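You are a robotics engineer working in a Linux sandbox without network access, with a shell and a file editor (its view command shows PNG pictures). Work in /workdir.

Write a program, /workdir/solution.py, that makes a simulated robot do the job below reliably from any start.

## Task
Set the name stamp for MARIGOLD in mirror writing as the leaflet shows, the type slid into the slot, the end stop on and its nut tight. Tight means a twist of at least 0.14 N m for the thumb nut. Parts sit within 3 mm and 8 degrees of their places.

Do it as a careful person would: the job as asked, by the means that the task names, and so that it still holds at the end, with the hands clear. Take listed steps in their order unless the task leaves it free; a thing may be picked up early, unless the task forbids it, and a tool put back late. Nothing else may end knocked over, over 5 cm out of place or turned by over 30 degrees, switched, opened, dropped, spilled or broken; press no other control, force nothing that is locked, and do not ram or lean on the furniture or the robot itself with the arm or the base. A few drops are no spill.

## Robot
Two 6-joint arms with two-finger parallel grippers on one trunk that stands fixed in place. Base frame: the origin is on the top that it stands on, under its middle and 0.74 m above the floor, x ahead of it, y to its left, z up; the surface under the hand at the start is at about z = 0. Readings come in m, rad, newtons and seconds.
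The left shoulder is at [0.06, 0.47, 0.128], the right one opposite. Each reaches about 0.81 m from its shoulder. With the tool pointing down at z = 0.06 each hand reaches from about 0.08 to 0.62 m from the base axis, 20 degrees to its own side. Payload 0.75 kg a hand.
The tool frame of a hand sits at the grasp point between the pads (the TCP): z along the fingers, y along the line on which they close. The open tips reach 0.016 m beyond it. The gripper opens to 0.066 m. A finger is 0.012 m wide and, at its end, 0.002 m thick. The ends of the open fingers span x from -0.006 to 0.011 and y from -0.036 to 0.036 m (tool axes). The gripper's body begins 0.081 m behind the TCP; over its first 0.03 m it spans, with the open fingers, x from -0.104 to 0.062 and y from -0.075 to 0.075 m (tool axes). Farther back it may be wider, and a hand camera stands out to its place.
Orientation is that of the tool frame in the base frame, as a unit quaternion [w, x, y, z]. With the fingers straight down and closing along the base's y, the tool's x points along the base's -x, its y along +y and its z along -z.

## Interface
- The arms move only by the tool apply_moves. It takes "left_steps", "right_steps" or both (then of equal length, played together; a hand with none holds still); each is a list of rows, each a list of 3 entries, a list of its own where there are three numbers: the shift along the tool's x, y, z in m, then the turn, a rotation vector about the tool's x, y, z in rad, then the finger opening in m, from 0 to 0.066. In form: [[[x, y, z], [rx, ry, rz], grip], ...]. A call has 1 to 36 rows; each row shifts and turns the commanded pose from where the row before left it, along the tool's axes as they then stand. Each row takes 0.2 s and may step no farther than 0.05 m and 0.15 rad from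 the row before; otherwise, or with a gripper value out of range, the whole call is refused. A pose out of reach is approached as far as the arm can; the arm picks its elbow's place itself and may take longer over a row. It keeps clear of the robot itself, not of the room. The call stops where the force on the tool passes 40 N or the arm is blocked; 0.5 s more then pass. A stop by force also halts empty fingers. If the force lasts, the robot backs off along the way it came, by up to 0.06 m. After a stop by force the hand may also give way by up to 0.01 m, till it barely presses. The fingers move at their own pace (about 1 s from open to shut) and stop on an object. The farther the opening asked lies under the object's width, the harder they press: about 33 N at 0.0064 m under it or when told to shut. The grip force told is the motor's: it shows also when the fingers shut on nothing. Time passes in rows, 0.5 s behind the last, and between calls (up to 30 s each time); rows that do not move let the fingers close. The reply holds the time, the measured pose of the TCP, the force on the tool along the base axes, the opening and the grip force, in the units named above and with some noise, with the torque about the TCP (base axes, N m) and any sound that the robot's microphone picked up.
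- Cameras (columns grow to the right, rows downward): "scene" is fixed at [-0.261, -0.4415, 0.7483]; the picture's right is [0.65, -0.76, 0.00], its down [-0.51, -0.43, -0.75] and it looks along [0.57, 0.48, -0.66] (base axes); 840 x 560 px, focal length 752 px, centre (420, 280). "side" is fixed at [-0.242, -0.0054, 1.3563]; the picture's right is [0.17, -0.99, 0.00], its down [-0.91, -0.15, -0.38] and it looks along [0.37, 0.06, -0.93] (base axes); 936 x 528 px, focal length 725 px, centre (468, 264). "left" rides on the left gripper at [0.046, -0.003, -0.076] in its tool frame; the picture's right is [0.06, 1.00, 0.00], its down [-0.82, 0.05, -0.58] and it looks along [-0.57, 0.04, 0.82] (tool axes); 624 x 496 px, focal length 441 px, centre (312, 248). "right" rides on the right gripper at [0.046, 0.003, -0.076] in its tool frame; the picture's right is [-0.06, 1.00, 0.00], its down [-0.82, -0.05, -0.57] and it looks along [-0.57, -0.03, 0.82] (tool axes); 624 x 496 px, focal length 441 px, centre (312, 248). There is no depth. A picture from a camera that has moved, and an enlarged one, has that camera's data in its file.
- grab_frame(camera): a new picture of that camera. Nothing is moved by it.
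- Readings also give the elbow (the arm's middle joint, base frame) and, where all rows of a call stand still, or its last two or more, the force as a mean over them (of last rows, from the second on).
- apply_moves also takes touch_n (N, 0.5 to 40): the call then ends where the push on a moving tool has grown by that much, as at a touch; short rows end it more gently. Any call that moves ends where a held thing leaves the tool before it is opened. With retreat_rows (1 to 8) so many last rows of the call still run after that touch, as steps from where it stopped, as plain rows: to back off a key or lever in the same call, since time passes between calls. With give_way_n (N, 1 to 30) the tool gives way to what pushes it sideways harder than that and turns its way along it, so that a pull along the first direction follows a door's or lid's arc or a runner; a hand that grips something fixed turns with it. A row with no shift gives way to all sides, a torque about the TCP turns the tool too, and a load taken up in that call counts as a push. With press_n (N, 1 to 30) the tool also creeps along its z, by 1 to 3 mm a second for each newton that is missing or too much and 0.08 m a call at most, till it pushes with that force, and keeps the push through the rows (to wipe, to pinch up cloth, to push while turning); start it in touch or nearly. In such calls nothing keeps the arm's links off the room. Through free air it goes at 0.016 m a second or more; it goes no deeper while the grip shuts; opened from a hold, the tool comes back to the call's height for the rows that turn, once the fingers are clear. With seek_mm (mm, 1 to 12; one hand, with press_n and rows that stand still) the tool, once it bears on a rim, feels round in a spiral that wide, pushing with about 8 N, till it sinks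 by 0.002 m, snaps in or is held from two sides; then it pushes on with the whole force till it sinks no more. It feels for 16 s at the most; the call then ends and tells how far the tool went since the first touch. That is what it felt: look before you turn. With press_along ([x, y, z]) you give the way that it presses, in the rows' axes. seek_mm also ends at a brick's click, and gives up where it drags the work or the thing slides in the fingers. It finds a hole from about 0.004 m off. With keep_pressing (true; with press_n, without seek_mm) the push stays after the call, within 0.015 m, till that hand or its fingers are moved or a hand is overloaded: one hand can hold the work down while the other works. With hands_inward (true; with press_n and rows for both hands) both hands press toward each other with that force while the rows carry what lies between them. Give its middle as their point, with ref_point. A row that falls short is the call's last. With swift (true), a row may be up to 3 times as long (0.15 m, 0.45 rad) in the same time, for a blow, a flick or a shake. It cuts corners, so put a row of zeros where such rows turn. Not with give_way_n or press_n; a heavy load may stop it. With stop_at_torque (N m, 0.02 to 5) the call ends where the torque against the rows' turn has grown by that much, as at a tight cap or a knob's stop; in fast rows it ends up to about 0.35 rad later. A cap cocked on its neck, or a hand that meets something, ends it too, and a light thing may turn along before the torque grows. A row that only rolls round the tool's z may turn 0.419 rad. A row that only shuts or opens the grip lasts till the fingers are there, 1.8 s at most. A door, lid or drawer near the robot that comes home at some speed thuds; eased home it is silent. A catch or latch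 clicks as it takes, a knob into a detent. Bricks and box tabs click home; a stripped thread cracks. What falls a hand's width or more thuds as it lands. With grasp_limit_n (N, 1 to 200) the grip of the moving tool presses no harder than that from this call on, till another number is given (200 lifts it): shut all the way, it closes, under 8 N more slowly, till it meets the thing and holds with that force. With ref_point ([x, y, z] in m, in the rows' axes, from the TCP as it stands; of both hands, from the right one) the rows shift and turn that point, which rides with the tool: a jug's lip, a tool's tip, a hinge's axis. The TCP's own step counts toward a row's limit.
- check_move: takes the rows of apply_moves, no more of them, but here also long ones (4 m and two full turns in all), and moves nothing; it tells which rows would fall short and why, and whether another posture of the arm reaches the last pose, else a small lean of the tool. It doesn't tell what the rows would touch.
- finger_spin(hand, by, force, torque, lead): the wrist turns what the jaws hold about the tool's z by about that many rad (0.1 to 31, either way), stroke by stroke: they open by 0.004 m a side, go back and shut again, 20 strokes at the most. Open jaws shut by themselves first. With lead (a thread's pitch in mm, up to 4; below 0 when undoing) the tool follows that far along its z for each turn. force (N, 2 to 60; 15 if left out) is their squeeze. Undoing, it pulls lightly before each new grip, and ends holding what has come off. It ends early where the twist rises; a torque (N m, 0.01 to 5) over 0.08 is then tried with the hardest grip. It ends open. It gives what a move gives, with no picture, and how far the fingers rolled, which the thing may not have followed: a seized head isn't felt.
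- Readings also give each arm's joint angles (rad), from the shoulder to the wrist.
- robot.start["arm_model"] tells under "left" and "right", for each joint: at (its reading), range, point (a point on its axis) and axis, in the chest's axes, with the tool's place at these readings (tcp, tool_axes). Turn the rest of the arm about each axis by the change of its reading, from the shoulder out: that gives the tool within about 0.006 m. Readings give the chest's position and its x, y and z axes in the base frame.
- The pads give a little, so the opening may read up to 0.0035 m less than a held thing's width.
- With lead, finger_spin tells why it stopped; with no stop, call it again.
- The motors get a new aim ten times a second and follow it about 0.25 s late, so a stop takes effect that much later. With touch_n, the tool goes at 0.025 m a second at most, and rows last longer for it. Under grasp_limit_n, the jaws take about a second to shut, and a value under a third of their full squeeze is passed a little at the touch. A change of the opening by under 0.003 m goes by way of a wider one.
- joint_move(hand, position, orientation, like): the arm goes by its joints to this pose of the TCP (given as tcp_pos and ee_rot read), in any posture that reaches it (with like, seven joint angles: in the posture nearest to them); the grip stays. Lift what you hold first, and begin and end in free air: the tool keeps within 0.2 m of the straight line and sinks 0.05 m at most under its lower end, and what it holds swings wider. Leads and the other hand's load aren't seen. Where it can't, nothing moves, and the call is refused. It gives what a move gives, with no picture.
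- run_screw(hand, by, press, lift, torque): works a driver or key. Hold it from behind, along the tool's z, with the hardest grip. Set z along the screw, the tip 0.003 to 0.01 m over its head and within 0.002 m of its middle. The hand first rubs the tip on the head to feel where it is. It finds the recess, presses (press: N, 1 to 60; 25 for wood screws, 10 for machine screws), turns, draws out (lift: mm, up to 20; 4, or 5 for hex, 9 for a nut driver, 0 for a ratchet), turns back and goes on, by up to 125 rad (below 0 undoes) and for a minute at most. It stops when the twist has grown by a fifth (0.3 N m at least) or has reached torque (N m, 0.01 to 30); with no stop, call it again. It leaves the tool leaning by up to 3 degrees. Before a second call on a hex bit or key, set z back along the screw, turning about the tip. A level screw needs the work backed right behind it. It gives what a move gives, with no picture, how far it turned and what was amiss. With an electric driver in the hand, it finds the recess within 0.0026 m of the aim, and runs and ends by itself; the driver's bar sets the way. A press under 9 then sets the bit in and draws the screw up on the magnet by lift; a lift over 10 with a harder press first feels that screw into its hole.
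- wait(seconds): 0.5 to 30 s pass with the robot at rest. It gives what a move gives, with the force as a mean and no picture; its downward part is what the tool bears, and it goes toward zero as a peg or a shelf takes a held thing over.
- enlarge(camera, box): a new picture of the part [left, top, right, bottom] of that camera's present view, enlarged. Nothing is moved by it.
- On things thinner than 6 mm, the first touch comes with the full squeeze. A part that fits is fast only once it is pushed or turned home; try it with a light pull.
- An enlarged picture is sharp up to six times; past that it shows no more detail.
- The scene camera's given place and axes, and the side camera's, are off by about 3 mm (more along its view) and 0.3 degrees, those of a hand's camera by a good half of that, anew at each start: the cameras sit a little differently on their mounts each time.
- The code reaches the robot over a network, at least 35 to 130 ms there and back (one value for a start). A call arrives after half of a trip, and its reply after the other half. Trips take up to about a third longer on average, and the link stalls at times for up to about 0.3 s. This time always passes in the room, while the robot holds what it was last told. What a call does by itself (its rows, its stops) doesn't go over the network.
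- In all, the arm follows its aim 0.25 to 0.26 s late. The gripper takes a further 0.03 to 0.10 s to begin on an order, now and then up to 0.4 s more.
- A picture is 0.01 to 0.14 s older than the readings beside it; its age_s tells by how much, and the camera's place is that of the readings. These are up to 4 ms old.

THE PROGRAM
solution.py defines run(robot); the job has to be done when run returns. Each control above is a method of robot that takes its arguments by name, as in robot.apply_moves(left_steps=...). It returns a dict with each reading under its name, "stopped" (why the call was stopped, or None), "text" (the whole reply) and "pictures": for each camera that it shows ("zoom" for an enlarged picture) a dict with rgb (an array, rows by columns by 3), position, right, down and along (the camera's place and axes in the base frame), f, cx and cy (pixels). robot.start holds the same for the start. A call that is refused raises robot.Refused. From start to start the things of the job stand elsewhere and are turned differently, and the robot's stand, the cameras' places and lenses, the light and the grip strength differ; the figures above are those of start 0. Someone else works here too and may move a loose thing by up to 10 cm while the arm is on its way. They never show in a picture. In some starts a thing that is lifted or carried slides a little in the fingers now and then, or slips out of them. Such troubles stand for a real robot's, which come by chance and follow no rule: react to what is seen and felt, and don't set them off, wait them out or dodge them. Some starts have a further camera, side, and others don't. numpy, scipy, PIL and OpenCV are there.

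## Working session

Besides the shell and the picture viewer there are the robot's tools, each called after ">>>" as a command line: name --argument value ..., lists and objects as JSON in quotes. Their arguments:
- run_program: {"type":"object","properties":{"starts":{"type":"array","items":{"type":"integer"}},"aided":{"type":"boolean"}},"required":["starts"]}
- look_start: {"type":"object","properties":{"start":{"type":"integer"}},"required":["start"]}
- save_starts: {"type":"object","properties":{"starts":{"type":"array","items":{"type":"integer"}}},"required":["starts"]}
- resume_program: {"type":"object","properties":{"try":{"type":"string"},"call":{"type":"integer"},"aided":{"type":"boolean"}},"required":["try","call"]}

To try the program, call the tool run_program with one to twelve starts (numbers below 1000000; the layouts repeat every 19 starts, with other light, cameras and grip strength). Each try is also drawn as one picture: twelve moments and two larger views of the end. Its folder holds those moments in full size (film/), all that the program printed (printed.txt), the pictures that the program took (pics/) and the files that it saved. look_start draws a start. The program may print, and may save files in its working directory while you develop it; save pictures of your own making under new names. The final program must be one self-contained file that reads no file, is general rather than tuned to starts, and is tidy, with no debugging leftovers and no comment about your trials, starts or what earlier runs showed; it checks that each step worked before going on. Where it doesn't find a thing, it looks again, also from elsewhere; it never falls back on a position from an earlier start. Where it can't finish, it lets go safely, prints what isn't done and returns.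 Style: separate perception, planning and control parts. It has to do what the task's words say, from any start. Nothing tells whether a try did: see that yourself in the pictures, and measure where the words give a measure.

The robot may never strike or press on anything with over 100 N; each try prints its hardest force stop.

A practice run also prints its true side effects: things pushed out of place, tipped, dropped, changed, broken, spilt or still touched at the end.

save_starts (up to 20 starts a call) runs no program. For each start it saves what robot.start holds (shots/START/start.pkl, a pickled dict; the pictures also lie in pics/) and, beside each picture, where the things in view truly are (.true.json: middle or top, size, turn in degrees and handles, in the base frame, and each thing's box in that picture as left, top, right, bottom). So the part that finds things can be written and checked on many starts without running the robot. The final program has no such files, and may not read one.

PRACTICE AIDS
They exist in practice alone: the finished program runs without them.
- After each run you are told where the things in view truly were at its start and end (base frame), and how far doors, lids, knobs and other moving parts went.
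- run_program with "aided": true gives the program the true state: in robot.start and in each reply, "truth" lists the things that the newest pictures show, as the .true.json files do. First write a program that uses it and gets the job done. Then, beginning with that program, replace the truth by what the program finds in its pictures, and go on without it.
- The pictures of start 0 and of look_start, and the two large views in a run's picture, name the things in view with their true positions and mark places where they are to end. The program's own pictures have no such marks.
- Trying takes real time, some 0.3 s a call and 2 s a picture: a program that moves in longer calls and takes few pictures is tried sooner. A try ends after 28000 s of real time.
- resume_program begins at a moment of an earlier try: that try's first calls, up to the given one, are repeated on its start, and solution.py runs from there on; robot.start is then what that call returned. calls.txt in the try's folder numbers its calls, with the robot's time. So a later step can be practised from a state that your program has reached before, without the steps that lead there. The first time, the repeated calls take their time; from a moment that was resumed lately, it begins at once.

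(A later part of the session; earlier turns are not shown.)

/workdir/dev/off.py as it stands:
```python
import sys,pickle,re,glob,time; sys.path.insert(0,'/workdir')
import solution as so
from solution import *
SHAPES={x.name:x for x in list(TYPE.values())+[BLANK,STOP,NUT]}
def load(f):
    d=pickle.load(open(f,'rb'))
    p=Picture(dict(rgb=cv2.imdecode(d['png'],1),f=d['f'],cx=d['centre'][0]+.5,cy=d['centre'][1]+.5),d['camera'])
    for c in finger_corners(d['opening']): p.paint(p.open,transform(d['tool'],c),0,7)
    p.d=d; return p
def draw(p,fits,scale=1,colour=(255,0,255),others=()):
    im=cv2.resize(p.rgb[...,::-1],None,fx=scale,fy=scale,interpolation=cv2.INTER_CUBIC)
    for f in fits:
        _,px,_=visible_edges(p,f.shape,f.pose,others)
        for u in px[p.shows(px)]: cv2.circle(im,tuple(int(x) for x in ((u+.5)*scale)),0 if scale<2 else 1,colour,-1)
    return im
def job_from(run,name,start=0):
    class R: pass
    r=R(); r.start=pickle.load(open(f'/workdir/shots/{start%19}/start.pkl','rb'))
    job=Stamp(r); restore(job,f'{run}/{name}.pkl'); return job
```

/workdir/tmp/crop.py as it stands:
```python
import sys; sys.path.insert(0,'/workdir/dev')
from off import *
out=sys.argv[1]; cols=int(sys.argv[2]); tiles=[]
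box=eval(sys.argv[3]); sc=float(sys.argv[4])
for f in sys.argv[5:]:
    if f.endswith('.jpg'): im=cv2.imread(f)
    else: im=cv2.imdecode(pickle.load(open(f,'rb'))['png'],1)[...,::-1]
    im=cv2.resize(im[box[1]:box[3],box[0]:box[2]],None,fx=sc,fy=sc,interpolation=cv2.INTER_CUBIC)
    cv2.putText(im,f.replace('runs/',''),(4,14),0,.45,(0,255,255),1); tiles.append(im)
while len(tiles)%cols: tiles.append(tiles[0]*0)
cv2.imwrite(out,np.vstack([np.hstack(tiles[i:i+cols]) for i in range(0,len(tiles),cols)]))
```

```bash
cd /workdir && echo == 4; awk '/STEP set_type 7/{f=1} f' runs/016_start4/log.txt | cut -c1-200 | head -50; echo == 5;  grep -n "prepared" runs/016_start*/log.txt; awk '/STEP set_type 4/{f=1} f' runs/016_start5/log.txt | cut -c1-200 | head -30; echo == 9; awk '/STEP set_type 9/{f=1} f' runs/016_start9/log.txt | cut -c1-200 | head -50
```

```text
== 4
[295] STEP set_type 7
[295]   take letter A at [ 270.8 -132.4   -0. ] -93 right tilt 10 x [-1.  0.]  open 42 cost 0.2 goal [0. 0.]
[298]       take p104 letter A 0.93 1.00 [ 0.6  0.2 -0.2] [ 0.2 -0.1 -0.4]
[299]       glide by grip err [-0.4  0.1 -0.6] [ 0.1 -0.3  0.2] F [ 0.7 -0.1  2.8]
[300]       grip p105 letter A 0.93 1.00 [-0.1  0.1 -0.2] [ 0.2 -0.2 -0.2]
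[301]       glide by grip err [ 0.3 -1.2 -0.2] [ 0.   0.1 -0.1] F [0.4 0.  2.3]
[302]       grip p106 letter A 0.93 1.00 [-0.3  0.4  0.5] [ 0.2 -0.1  0.2]
[304]       load p107 0.84 0.58 [ 0.2 -0.1  0.2] [ 0.1 -0.   0.4] op 17.2 
[305]       glide by rise err [-1.4 -0.7 -0.4] [0.1 0.1 0.3] F [-0.4  0.4 -5.6]
[306] STOPPED apply_moves stopped in row 7 (right hand): the held thing left the tool; the commanded pose is now the measured one
[307] MISHAP in send stopped in row 7 (right hand): the held thing left the tool; the commanded pose is now the measured one
[307]   RECOVER
[310]       glide by rise err [ 0.4 -0.7 -0.5] [-0.1 -0.1 -0.1] F [ 0.   1.4 -4.2]
[312]   holder p108 right sc 0.95 seen 0.53 [ 0.4 -0.6 -1.6] [-0.1 -1.2 -0. ]
[312]   inspect right [312.7 -56.1] p108
[314]   holder p109 right sc 0.95 seen 0.77 [ 0.1 -0.1 -1. ] [ 0.2 -1.  -0. ]
[314]   inspect right [312.7 -56.1] p109
[316]   holder p110 right sc 0.97 seen 0.50 [ 0.4  0.5 -1. ] [-0.3 -1.1  0. ]
[316]   inspect right [312.7 -56.1] p110
[319]   holder p111 left sc 0.82 seen 0.36 [ 0.2 -0.3  1.1] [ 0.  -0.3  0.1]
[319]   inspect left [430  90] p111
[321]   holder p112 left sc 0.98 seen 0.14 [ 1.7  0.7 -0.9] [-0.1  0.6  0.3]
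[321]   inspect left [380 270] p112
[323]   holder p113 left sc 0.93 seen 0.20 [ 1.4  0.2 -0.3] [-0.4 -0.5  0.2]
[323]   inspect left [230 260] p113
[325]   holder p114 left sc 0.97 seen 0.29 [ 2.1  0.2 -2.2] [-0.2 -0.6  0. ]
[325]   inspect left [100 230] p114
[327]   holder p115 left sc 0.95 seen 0.62 [ 0.8  0.4 -1.6] [ 0.1 -0.6  0.1]
[327]   inspect left [110  70] p115
[329]   holder p116 left sc 0.94 seen 0.70 [-0.   0.9 -0.7] [-0.3 -0.5 -0. ]
[329]   inspect left [240  80] p116
[332]   holder p117 right sc 0.95 seen 0.18 [0.1 0.6 3.7] [ 1.1 -0.6 -0. ]
[332]   inspect right [430 -90] p117
[334]   inspect right [ 380 -270] p118
[336]   inspect right [ 230 -260] p119
[338]   inspect right [ 100 -230] p120
[340]   holder p121 right sc 0.92 seen 0.22 [ 0.4 -0.1 -0.3] [-0.  -0.7 -0.2]
[340]   inspect right [110 -70] p121
[342]   holder p122 right sc 0.96 seen 0.36 [ 0.7  0.9 -0. ] [-0.1 -1.3  0. ]
[342]   inspect right [240 -80] p122
== 5
runs/016_start0/log.txt:27:[61] prepared 14 things A D E G I L M N O R blank blank end stop thumb nut [333.6  17.4 -90.2]
runs/016_start11/log.txt:27:[61] prepared 14 things A D E G I L M N O R blank blank end stop thumb nut [287.8  72.3 -90. ]
runs/016_start12/log.txt:27:[61] prepared 13 things A D E G I L M N O R blank end stop thumb nut [336.1 -29.2 -89.7]
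runs/016_start2/log.txt:27:[61] prepared 14 things A D E G I L M N O R blank blank end stop thumb nut [332.2  70.8 -89.8]
runs/016_start3/log.txt:27:[61] prepared 14 things A D E G I L M N O R blank blank end stop thumb nut [340.6  18.7 -90.1]
runs/016_start4/log.txt:26:[61] prepared 14 things A D E G I L M N O R blank blank end stop thumb nut [338.1  69.9 -90.2]
runs/016_start5/log.txt:26:[61] prepared 13 things A D E I L M N O R blank blank end stop thumb nut [330.6 119.1 -90.1]
runs/016_start7/log.txt:27:[61] prepared 14 things A D E G I L M N O R blank blank end stop thumb nut [281.9  18.9 -89.8]
runs/016_start8/log.txt:27:[61] prepared 14 things A D E G I L M N O R blank blank end stop thumb nut [331.4  18.6 -90. ]
runs/016_start9/log.txt:26:[61] prepared 14 things A D E G I L M N O R blank blank end stop thumb nut [334.4  17.1 -90.7]
[179] STEP set_type 4
[181]   holder p068 left sc 0.95 seen 0.78 [-0.   1.2 -0.4] [ 0.1 -0.7 -0. ]
[181]   inspect left [214.4 120.8] p068
[184]   holder p069 left sc 0.95 seen 0.22 [ 1.   0.  -0.3] [ 0.2 -0.8  0. ]
[184]   inspect left [214.4 120.8] p069
[186]   holder p070 left sc 0.96 seen 0.33 [ 0.7  0.9 -0.9] [ 0.1 -0.6 -0. ]
[186]   inspect left [214.4 120.8] p070
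[188]   holder p071 left sc 0.93 seen 0.78 [0.5 0.1 0.2] [-0.1 -0.4  0.1]
[188]   inspect left [430  90] p071
[190]   holder p072 left sc 0.94 seen 0.79 [ 0.1 -0.5  0.2] [-0.1 -0.2  0. ]
[190]   inspect left [380 270] p072
[192]   holder p073 left sc 0.95 seen 0.66 [ 0.3 -1.1 -0.7] [-0.1 -0.6 -0.1]
[192]   inspect left [230 260] p073
[194]   inspect left [100 230] p074
[196]   holder p075 left sc 0.96 seen 0.40 [-0.8  1.   1. ] [ 0.1 -0.2 -0.1]
[196]   inspect left [110  70] p075
[198]   holder p076 left sc 0.96 seen 0.80 [ 0.5 -0.4  0.5] [-0.1 -0.5 -0. ]
[198]   inspect left [240  80] p076
[201]   inspect right [430 -90] p077
[203]   inspect right [ 380 -270] p078
[205]   inspect right [ 230 -260] p079
[207]   inspect right [ 100 -230] p080
[209]   inspect right [110 -70] p081
[211]   holder p082 right sc 0.92 seen 0.35 [ 0.1  0.3 -0.4] [-0.1 -1.  -0. ]
[211]   inspect right [240 -80] p082
== 9
[449] STEP set_type 9
[452]   holder p144 left sc 0.94 seen 0.14 [ 0.4 -0.1  1.6] [-0.3  0.8 -0.1]
[452]   inspect left [330.5 234.6] p144
[454]   holder p145 left sc 0.96 seen 0.09 [-0.   1.2  0.1] [-0.1  0.2  0.2]
[454]   inspect left [330.5 234.6] p145
[457]   holder p146 left sc 0.93 seen 0.40 [-0.7 -0.2  1.6] [-0.6  0.7 -0.1]
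[457]   inspect left [330.5 234.6] p146
[459]   holder p147 left sc 0.92 seen 0.72 [-0.9  0.6 -0.9] [0.  0.6 0. ]
[459]   inspect left [430  90] p147
[461]   holder p148 left sc 0.95 seen 0.44 [-0.5  0.6  0.4] [-0.3  0.4 -0. ]
[461]   inspect left [380 270] p148
[463]   inspect left [230 260] p149
[465]   inspect left [100 230] p150
[467]   inspect left [110  70] p151
[469]   holder p152 left sc 0.96 seen 0.60 [-0.4 -0.3  0.6] [-0.2  0.1 -0. ]
[469]   inspect left [240  80] p152
[472]   holder p153 right sc 0.96 seen 0.39 [-0.1  0.9 -1.3] [-0.6  0.5  0.1]
[472]   inspect right [430 -90] p153
[474]   inspect right [ 380 -270] p154
[476]   inspect right [ 230 -260] p155
[478]   inspect right [ 100 -230] p156
[480]   holder p157 right sc 0.93 seen 0.45 [-0.7 -0.5  2.2] [-0.1 -0.1 -0.1]
[480]   inspect right [110 -70] p157
[482]   holder p158 right sc 0.96 seen 0.52 [-0.3  0.2  0.3] [-0.4 -0.1 -0. ]
[482]   inspect right [240 -80] p158
```

```bash
cd /workdir && sed -n '28,75p' runs/016_start9/log.txt | cut -c1-190; echo; sed -n '176,192p' runs/016_start9/log.txt | cut -c1-190;  echo; sed -n '72,90p' runs/016_start3/log.txt | cut -c1-190; echo;  sed -n '100,116p' runs/016_start7/log.txt | cut -c1-190; grep -h "slid " runs/016_start*/log.txt | awk '{print $2,$3,$5,$7,$8,$9}' | tr '\n' ';' | cut -c1-3500
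```

```text
[61]   take blank at [231.  172.8  -0.1] 7 left tilt -5 x [-1.  0.]  open 42 cost 0.1 goal [0. 0.]
[64]       take p029 blank 0.89 1.00 [-1.2  1.3  1.1] [-0.1  0.1 -0.4]
[65]       glide by grip err [ 0.9 -1.4  1. ] [-0.4 -0.4 -0.1] F [-0.1 -1.   3.1]
[66]       grip p030 blank 0.91 1.00 [-0.5 -0.1  0.4] [-0.1 -0.   0.2]
[67]       glide by grip err [-0.3 -2.1  0.1] [-0.3  0.  -0.4] F [ 0.9 -0.5  2.8]
[68]       grip p031 blank 0.90 1.00 [-0.   0.7 -0.2] [-0.1 -0.1 -0.1]
[70]       load p032 0.89 0.49 [-0.2  0.1 -1.5] [-0.  -0.  -0.3] op 16.8 
[71]       glide by rise err [ 0.4 -1.4  0.4] [-0.1  0.  -0.3] F [ 0.7 -1.  -5.9]
[73]       load p033 0.79 0.67 [-1.7 -0.   1.8] [  1.2 -25.3   0.1] op 16.8 REANCHORED
[73]       holder_in p033 holder 0.89 0.24 [-0.5 -0.7 -0.3] [-0.2  0.1 -0. ]
[74]       glide by lower_into err [ 26.3 -56.6  -0.7] [1.6 1.1 0.5] F [ 2.4 -5.3 13.6]
[75]       load p034 0.79 0.64 [ 0.3 -0.2 -0.7] [1.1 0.  0.5] op 16.8 
[75]       holder_in p034 holder 0.92 0.29 [-0.1  0.4 -0.6] [-0.1 -0.  -0.1]
[80]       settle by lower_into from [ 26.2 -54.8  -2.5] [ 1.6 -0.3  0.5] n=5 to [  0.2 -11.4   5.8] [13.8  4.1  1.2]
[81]       load p035 0.79 0.68 [-0.2 -0.   0.8] [-2.1  0.1 -0.9] op 16.8 
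[81]       holder_in p035 holder 0.91 0.21 [-0.1  1.6 -0.7] [-0.2 -0.1  0. ]
[86]       settle by lower_into from [ 0.1 -9.9  6.5] [13.8  6.3  0.9] n=5 to [-0.7 -5.8 -9.5] [16.4  5.4  1.7]
[87]       load p036 0.85 0.64 [-2.1 -0.9  0. ] [-0.  -0.9  0.2] op 16.8 REANCHORED
[87]       holder_in p036 holder 0.88 0.24 [-0.5  0.1 -1.2] [-0.3 -0.2 -0.1]
[92]       settle by lower_into from [-0.3 -5.1 -9.6] [17.2  5.3  1.9] n=5 to [ 0.8 -8.1 -0.1] [16.5  5.1  1.5]
[93]       glide by lower_into err [ 29.9 -54.6  -2. ] [1.5 1.1 0.6] F [-0.4  0.6 10.2]
[94]       load not seen p037
[94] MISHAP in lower_into the blank is not seen in the hand
[94]   RECOVER
[95]       glide by rise err [ 2.  -4.4 -0.2] [ 0.  -0.1  0.1] F [ 1.  -0.9 -4.5]
[95]   put down [190.  40.   0.] -91
[97]       load not seen p038
[97] MISHAP in put_down the blank is not seen in the hand
[97]   RECOVER
[98]       glide by rise err [ 0.3 -0.3 -0.5] [ 0.1 -0.1  0.1] F [-0.3 -1.8 -5.4]
[98]   put down [190.  40.   0.] -91
[100]       load not seen p039
[100] MISHAP in put_down the blank is not seen in the hand
[100]   RECOVER
[101]       glide by rise err [-0.5 -0.3 -0. ] [-0.1  0.1  0. ] F [ 0.2 -1.1 -5. ]
[101]   put down [190.  40.   0.] -91
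[103]       load not seen p040
[103] MISHAP in put_down the blank is not seen in the hand
[103]   RECOVER
[104]       glide by rise err [-0.4 -0.4  0.1] [ 0.  -0.1 -0.1] F [ 0.4 -2.  -5.5]
[104]   put down [190.  40.   0.] -91
[106]       load p041 0.55 0.47 [-4.8 -2.7 -1.1] [-0.7 -8.3  0.3] op 16.8 REANCHORED
[107]       glide by put_down err [ 0.2 -0.5  0.1] [ 0.1 -0.  -0. ] F [-3.2 11.5 -0.5]
[108]       glide by put_down err [ 0.  -0.3  1.6] [-0.2 -0.  -0. ] F [-1.3  3.1  1.1]
[111]       glide by withdraw err [-0.5 -0.7  1.1] [-0.3 -0.  -0. ] F [-3.2 14.5 -0.3]
[111]   take blank at [190.  40.   0.] -91 left tilt -5 x [-1.  0.]  open 42 cost 0.1 goal [0. 0.]
[113]       take p042 blank 0.50 1.00 [ 3.6 -9.3 -1.2] [-0.2  0.   2.2]
[113]   take FAILED

[211]       glide by lower_into err [-0.5  1.6 -0. ] [-0.2 -0.2  0.2] F [1.1 1.7 1.8]
[212]       load p078 0.86 0.60 [-0.   0.1  0. ] [-0.1  0.  -0.2] op 17.0 
[212]       holder_in p078 holder 0.92 0.24 [ 0.8  0.1 -0.1] [-0.6 -0.8  0. ]
[213]       glide by lower_into err [ 0.6  2.3 -1. ] [ 0.1 -0.2 -0.1] F [-1.9 -4.3  6. ]
[214]       load p079 0.94 0.54 [0.1 0.1 0. ] [-0.1  0.2  0.2] op 17.0 
[214]       holder_in p079 holder 0.93 0.23 [ 0.2 -0.4 -1.2] [-0.6 -0.7  0.1]
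[214]     lowered [ 1.7 -0.1 -0. ] [ 0.   0.2 -0.2]
[217]       holder_in p080 holder 0.93 0.34 [ 0.7 -0.  -0. ] [-0.5 -0.8 -0.1]
[217]       note_last p080 letter O 0.92 0.97 [0.3 0.3 0.4] [ 0.6  0.2 -0.1]
[219]       glide by slide err [-0.3  6.5 -1.4] [ 0.7 -0.3  0.4] F [ -9.7 -16.9   4.7]
[220] STOPPED apply_moves stopped in row 5 (right hand): the force on the tool passed its limit at 50 N (the readings are from after the stop); the commanded pose is now the measured one
[221] MISHAP in send stopped in row 5 (right hand): the force on the tool passed its limit at 50 N (the readings are from after the stop); the commanded pose is now the measured one
[224]       glide by withdraw err [0.3 0.3 0.8] [ 0.2 -0.3 -0. ] F [ 0.8  1.5 -4.8]
[225]       holder_in p081 holder 0.93 0.47 [-0.7  0.  -1. ] [-0.5  0.1  0.2]
[225]       note_last p081 letter O 0.92 1.00 [-0.7  0.3 -2.2] [ 4.3 -0.7 -0.1]
[225]     slid right home -57.5 off [90.8  0.6 -0.4] [ 0.4  1.3 -0.7]
[228]       holder_in p082 holder 0.87 0.50 [-0.8 -0.2 -1.2] [-0.3  0.2  0. ]

[112]       settle by lower_into from [ 0.8  2.5 -0.3] [ 0.2 -0.5  0.6] n=5 to [1.2 0.8 2.8] [-0.2 -0.1 -0.1]
[113]       load p045 0.96 0.62 [-0.1  0.   0.2] [ 0.   0.  -0.4] op 16.9 
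[113]       holder_in p045 holder 0.93 0.25 [ 0.6 -0.5 -0.6] [-0.5 -0.3  0.1]
[115]       settle by lower_into from [1.7 0.8 3. ] [-0.2 -0.1 -0.5] n=2 to [-0.7 -0.3  0.5] [-0.6  0.2  0. ]
[116]       load p046 0.93 0.61 [ 0.1 -0.1 -0.2] [0.1 0.  0.2] op 16.9 
[116]       holder_in p046 holder 0.93 0.24 [ 0.8 -0.2 -0.2] [-0.4 -0.3  0. ]
[117]       glide by lower_into err [0.2 1.2 0.4] [ 0.1  0.  -0.2] F [ 0.5 -1.   5.5]
[118]       load p047 0.95 0.57 [-0.1 -0.   0.1] [ 0.1 -0.1 -0. ] op 16.9 
[118]       holder_in p047 holder 0.92 0.23 [ 0.3 -0.5 -0.7] [-0.5 -0.3  0.1]
[118]     lowered [ 1.   0.2 -2.2] [-0.1 -0.1  0.2]
[121]       holder_in p048 holder 0.90 0.34 [ 0.4 -0.3 -0.6] [-0.5 -0.3  0. ]
[121]       note_last p048 letter D 0.92 0.95 [-0.3  0.6  0.9] [ 0.9 -0.  -0.4]
[123]       glide by slide err [-0.2  8.4 -2.1] [ 0.9 -0.7  0.5] F [-15.3 -26.7  13.8]
[124] STOPPED apply_moves stopped in row 4 (right hand): the force on the tool passed its limit at 48 N (the readings are from after the stop); the commanded pose is now the measured one
[125] MISHAP in send stopped in row 4 (right hand): the force on the tool passed its limit at 48 N (the readings are from after the stop); the commanded pose is now the measured one
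[128]       glide by withdraw err [ 1.3 -0.  -2.1] [-0.2  0.1  0.1] F [ 1.   0.5 -4.8]
[129]       holder_in p049 holder 0.92 0.43 [0.6 0.1 0.1] [-0.3  0.2  0.1]
[129]       note_last p049 letter D 0.89 1.00 [-0.2  1.1 -1. ] [ 3.3 -1.6 -0. ]
[129]     slid right home -89.8 off [131.7   0.1  -0.6] [ 0.5  0.3 -0.5]

[134]       load p054 0.85 0.50 [-0.1 -0.1 -0.2] [ 0.2 -0.4  0.1] op 16.9 
[134]       holder_in p054 holder 0.88 0.26 [ 1.1 -0.  -0.2] [-0.2 -0.  -0.1]
[135]       glide by lower_into err [0.4 0.  2.8] [-0.5 -0.2  0.1] F [ 0.5 -0.8  2.2]
[136]       load p055 0.87 0.50 [ 0.  -0.   0.1] [-0.   0.1 -0.1] op 16.9 
[136]       holder_in p055 holder 0.88 0.24 [ 1.  -0.1  0.3] [-0.2 -0.2 -0.1]
[137]       glide by lower_into err [-0.1 -0.1 -1.3] [-0.1  0.   0.1] F [  7.2 -16.   -1. ]
[138]       load p056 0.92 0.44 [ 0.1 -0.1  0. ] [ 0.1  0.2 -0. ] op 16.9 
[138]       holder_in p056 holder 0.84 0.23 [ 0.9 -0.4 -0.2] [-0.2 -0.2 -0. ]
[138]     lowered [-0.6  0.1 -0.3] [-0.1  0.4 -0.1]
[141]       holder_in p057 holder 0.84 0.34 [ 1.  -0.4 -0.2] [-0.2 -0.2 -0.1]
[141]       note_last p057 letter L 0.93 0.93 [ 0.2 -0.3 -0.1] [-0.1  0.   0.2]
[143] STOPPED apply_moves stopped in row 13 (left hand): the force on the tool passed its limit at 40 N (the readings are from after the stop); the commanded pose is now the measured one
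[144] MISHAP in send stopped in row 13 (left hand): the force on the tool passed its limit at 40 N (the readings are from after the stop); the commanded pose is now the measured one
[147]       glide by withdraw err [-0.2  0.4 -3.8] [ 0.3  0.  -0. ] F [ 0.1 -0.9 -4.3]
[148]       holder_in p058 holder 0.88 0.42 [ 0.6 -0.5 -0.1] [-0.2 -0.5 -0. ]
[148]       note_last p058 letter L 0.92 1.00 [-0.7 -0.4 -1.4] [3.3 1.7 0.4]
[148]     slid left home -74.1 off [123.1   0.3  -0.2] [-0.7  0.3  0.3]
slid left -104.3 [ 0.2 -0.5;slid left -89.8 [ 0.7 -0.5;slid left -74.1 [148.4 0. -0.1];slid left -74.1 [ 0.3 -0.4;slid right -57.5 [ 1.7 -0.5;slid left -57.5 [ 0.1 -0.2;slid left -39.2 [ 0.4 -0.5;slid right -25.1 [ 1.3 -0.1;slid right -11.7 [-1.1 0.5 0.7];slid right 5.2 [ 0.6 0.5;slid left 24.7 [49.3 0.2 0.1];slid right 24.7 [ 0.4 0.4;slid right 41.2 [ 0.2 0.1;slid left -104.3 [-0.1 -0.3 0.6];slid left -89.8 [ 0.3 -0.2;slid left -74.1 [-0. -0.4 0.2];slid left -57.5 [-0. -0. -1.3];slid left -39.2 [ 0.2 -0.3;slid right -25.1 [-0.3 0.5 -0.2];slid left -11.7 [ 1.1 0.2;slid right 5.2 [ 0.3 0.5;slid left 24.7 [ 0.9 -0.2;slid left 41.2 [ 0.4 -0.2;slid right -104.3 [-0.4 0.3 0.9];slid right -89.8 [-0.2 0.7 -0.6];slid left -74.1 [ 0.5 -0.3;slid right -57.5 [0. 0.3 0.5];slid right -39.2 [70.8 0.2 -0.;slid right -39.2 [0.5 0.2 1.4];slid right -25.1 [-0.2 0.4 -0.1];slid right -11.7 [59.9 -0.1 1.3];slid right -11.7 [ 0.3 0.3;slid right 5.2 [ 0.4 0.6;slid right 24.7 [ 0.5 0.4;slid right 41.2 [ 0.1 0.3;slid left -104.3 [-0.4 -0.7 0.7];slid left -89.8 [ 0.2 -0.1;slid left -74.1 [ 0.3 -0.4;slid right -57.5 [ 0.4 0.4;slid left -39.2 [ 0.3 -0.3;slid right -25.1 [0.4 0.4 0.2];slid left -11.7 [ 0.6 -0.;slid right 5.2 [ 0.4 0.4;slid left 24.7 [ 0.5 -0.3;slid right 41.2 [0.4 0.4 0.4];slid left -104.3 [ 0.3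 -0.5;slid right -89.8 [131.7 0.1 -0.6];slid left -89.8 [ 0.4 -0.1;slid left -74.1 [151.5 -0.1 0.4];slid right -74.1 [ 0.9 0.4;slid right -57.5 [ 1.2 0.2;slid right -39.2 [-0. 0.4 -0.1];slid right -25.1 [ 0. 0.4;slid right -11.7 [ 0.5 0.3;slid right 5.2 [ 1. 0.2;slid left 24.7 [0.3 0.7 1.;slid right 41.2 [0.2 0.4 0.1];slid left -104.3 [ 0. -0.5;slid left -89.8 [ 0.7 -0.2;slid left -74.1 [-0.5 0.4 0.8];slid right -57.5 [97. -0.2 -0.4];slid left -57.5 [ 0.4 -0.1;slid left -39.2 [ 0.3 -0.4;slid left -25.1 [72.3 0.1 0.6];slid left -25.1 [ 0. -0.1;slid left -11.7 [ 0.4 -0.1;slid left -104.3 [-0.2 -0.4 0.6];slid left -89.8 [ 0.4 -0.4;slid left -74.1 [ 0.3 -0.5;slid left -57.5 [ 0.6 -0.5;slid left -104.3 [-0.1 -0.5 0.4];slid right -89.8 [ 0. 0.4;slid left -74.1 [123.1 0.3 -0.2];slid left -74.1 [ 1.1 -0.5;slid left -57.5 [107.4 0.1 -0.7];slid left -57.5 [ 0.4 -0.2;slid left -39.2 [90.3 0.2 -0.4];slid left -39.2 [ 0.3 -0.6;slid right -25.1 [74.1 0.2 0.;slid left -25.1 [ 0.5 -0.6;slid right -11.7 [ 0.6 0.4;slid right 5.2 [ 0.6 0.5;slid left 24.7 [ 0.8 -0.4;slid right 41.2 [0.5 0.5 0.6];slid left -104.3 [175. -0.3 0.2];slid right -104.3 [19.6 0.3 0.1];slid left -104.3 [-0.2 -0.5 0.3];slid left -89.8 [138.5 0. -0.7];slid left -89.8 [ 0.6 0.3;slid left -74.1 [122. 0.3 -0.2];slid left -74.1 [-0. 0. -1.];slid right -57.5 [ 0.2 0.4;slid left -39.2 [111.9 -0.3 0.5];slid right -39.2 [0.2 0.5 0.1];slid right -25.1 [ 2.2 0.1;slid left -25.1 [ 0.2 -0.1;slid right -11.7 [0.6 0.3 1.6];slid right 5.2 [ 0.6 0.5;slid left 24.7 [ 0.7 -0.4;slid right 41.2 [0.6 0.4 0.5];slid left -104.3 [-0.5 -0.1 -0.6];slid left -89.8 [ 0.9 -0.6;slid left -74.1 [ 0.2 -0.7;slid right -57.5 [90.8 0.6 -0.4];slid left -57.5 [-0.3 0.1 -1.1];slid left -39.2 [ 0.1 -0.2;slid right -25.1 [65.8 0.4 0.2];slid right -25.1 [ 0.2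 0.1;slid left -11.7 [0.2 0.2 1.2];slid right 5.2 [ 0.4 0.3;slid left 24.7 [54.4 0.1 -0.1];slid right 24.7 [ 0.7 0.4;
```

```bash
cd /workdir && python3 tmp/crop.py tmp/m.png 4 "(170,90,450,370)" 1.4 runs/016_start9/p03{2,3,4,7}.pkl runs/016_start9/p03{2,3,4,7}.jpg runs/016_start9/p04{0,1}.pkl runs/016_start9/p041.jpg runs/016_start9/p042.jpg; grep -c REANCH runs/016_start*/log.txt; grep REANCH runs/016_start*/log.txt | cut -c1-120
```

```text
runs/016_start0/log.txt:8
runs/016_start11/log.txt:3
runs/016_start12/log.txt:3
runs/016_start2/log.txt:2
runs/016_start3/log.txt:7
runs/016_start4/log.txt:1
runs/016_start5/log.txt:0
runs/016_start7/log.txt:6
runs/016_start8/log.txt:4
runs/016_start9/log.txt:5
runs/016_start0/log.txt:[75]       load p034 0.87 0.46 [ 1.5 -0.1 -1.3] [ 0.   1.9 -0.3] op 16.9 REANCHORED
runs/016_start0/log.txt:[99]       load p041 0.93 0.58 [ 1.9 -0.4 -1.1] [ 0.2  0.3 -0.2] op 16.9 REANCHORED
runs/016_start0/log.txt:[130]       load p051 0.90 0.46 [-0.3  0.5  4.3] [-0.7  2.5 -0.2] op 16.9 REANCHORED
runs/016_start0/log.txt:[247]       load p087 0.99 0.36 [-1.2  0.8  1.4] [ 0.1 -0.8  0. ] op 16.9 REANCHORED
runs/016_start0/log.txt:[408]       load p140 0.78 0.77 [-0.   0.4  3.7] [-0.1  4.3 -0.4] op 25.2 REANCHORED
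runs/016_start0/log.txt:[416]       load p142 0.80 0.81 [ 0.9 -0.3  0.5] [-0.6  2.1  0. ] op 25.2 REANCHORED
runs/016_start0/log.txt:[445]       load p149 0.87 0.58 [-0.9 -0.4  0.9] [ 0.5  0.2 -0. ] op 18.7 REANCHORED
runs/016_start0/log.txt:[469]       load p155 0.97 0.62 [-1.2  0.1  1.9] [-0.  -0.7  0. ] op 18.7 REANCHORED
runs/016_start11/log.txt:[266]       load p097 0.94 0.55 [-1.   0.2 -0.7] [ 0.1 -0.   0.1] op 17.0 REANCHORED
runs/016_start11/log.txt:[390]       load p136 0.77 0.59 [ 0.3 -0.1 -4.1] [ -0.5 -15.4  -0.1] op 18.7 REANCHORED
runs/016_start11/log.txt:[397]       load p139 0.89 0.62 [ 1.4 -0.  -2.2] [-0.7 -2.8 -0.2] op 18.7 REANCHORED
runs/016_start12/log.txt:[126]       load p051 0.77 0.59 [-1.1 -0.1  0.7] [ 0.2 -2.   0.1] op 17.2 REANCHORED
runs/016_start12/log.txt:[273]       load p099 0.90 0.56 [ 2.1 -0.3 -3.3] [ 0.7  0.7 -0.1] op 17.2 REANCHORED
runs/016_start12/log.txt:[471]       load p164 0.95 0.62 [-0.8  0.1  0.5] [ 0.3  0.  -0. ] op 18.7 REANCHORED
runs/016_start2/log.txt:[107]       load p044 0.91 0.69 [1.9 0.1 2.1] [-0.1  0.4 -0.2] op 17.2 REANCHORED
runs/016_start2/log.txt:[134]       load p053 0.95 0.54 [ 1.4  0.1 -0.2] [-0.3  0.3 -0.2] op 17.2 REANCHORED
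runs/016_start3/log.txt:[161]       load p060 0.89 0.48 [-0.2 -0.   1.2] [ 0.3  1.9 -0.3] op 16.9 REANCHORED
runs/016_start3/log.txt:[200]       load p072 0.92 0.52 [-1.5 -0.  -1.6] [-0.1 -0.5  0.1] op 17.2 REANCHORED
runs/016_start3/log.txt:[350]       load p121 0.86 0.63 [ 1.2  0.1 -0.1] [ 0.1  0.2 -0. ] op 17.2 REANCHORED
runs/016_start3/log.txt:[423]       load p145 0.81 0.78 [-0.3  0.2  4.6] [-1.3  3.7 -0.7] op 25.3 REANCHORED
runs/016_start3/log.txt:[476]       load p159 0.86 0.58 [-0.2  0.  -3.6] [  0.1 -15.    0. ] op 18.5 REANCHORED
runs/016_start3/log.txt:[488]       load p162 0.95 0.60 [ 3.2 -0.   5.2] [-0.1 11.4 -0. ] op 18.3 REANCHORED
runs/016_start3/log.txt:[494]       load p163 0.90 0.62 [-1.2  0.2 -0.3] [  0.1 -14.2   0. ] op 18.3 REANCHORED
runs/016_start4/log.txt:[157]       load p061 0.86 0.59 [-1.2  0.   1.4] [-0.3 -1.2 -0.1] op 17.2 REANCHORED
runs/016_start7/log.txt:[131]       load p053 0.91 0.51 [-1.2  0.1 -1.1] [-0.  -0.   0.1] op 16.9 REANCHORED
runs/016_start7/log.txt:[210]       load p079 0.92 0.54 [-1.6  0.2 -0.9] [-0.2  0.2 -0.1] op 16.9 REANCHORED
runs/016_start7/log.txt:[432]       load p153 0.86 0.57 [-0.   0.1 -2.9] [ -0.  -15.3   0. ] op 18.7 REANCHORED
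runs/016_start7/log.txt:[434]       load p154 0.85 0.59 [ 0.3  0.3 -3.5] [ -0.3 -19.4  -0.1] op 18.7 REANCHORED
runs/016_start7/log.txt:[446]       load p156 0.90 0.56 [ 1.  -0.3  3.9] [ 0.3 15.9  0.2] op 18.7 REANCHORED
runs/016_start7/log.txt:[453]       load p157 0.91 0.59 [-2.2 -0.3  2.8] [ 0.7 -0.9  0.2] op 18.7 REANCHORED
runs/016_start8/log.txt:[73]       load p033 0.88 0.48 [-0.7 -0.1  0.6] [ 0.3 -1.8 -0.3] op 16.8 REANCHORED
runs/016_start8/log.txt:[129]       load p050 0.85 0.58 [-0.7  0.1  0.2] [-0.  -1.3 -0.3] op 16.9 REANCHORED
runs/016_start8/log.txt:[182]       load p069 0.89 0.40 [-1.1 -0.1  2.2] [ 0.8 -0.1  0. ] op 16.9 REANCHORED
runs/016_start8/log.txt:[477]       load p161 0.81 0.78 [ 0.4 -0.2 -2.2] [-0.2 -1.9  0.5] op 25.2 REANCHORED
runs/016_start9/log.txt:[73]       load p033 0.79 0.67 [-1.7 -0.   1.8] [  1.2 -25.3   0.1] op 16.8 REANCHORED
runs/016_start9/log.txt:[87]       load p036 0.85 0.64 [-2.1 -0.9  0. ] [-0.  -0.9  0.2] op 16.8 REANCHORED
runs/016_start9/log.txt:[106]       load p041 0.55 0.47 [-4.8 -2.7 -1.1] [-0.7 -8.3  0.3] op 16.8 REANCHORED
runs/016_start9/log.txt:[152]       load p057 0.91 0.50 [-0.9 -0.   1.3] [ 0.2 -0.5 -0.1] op 17.0 REANCHORED
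runs/016_start9/log.txt:[257]       load p090 0.86 0.51 [-0.7 -0.1  0.3] [ 0.4 -1.1  0.3] op 17.0 REANCHORED
```

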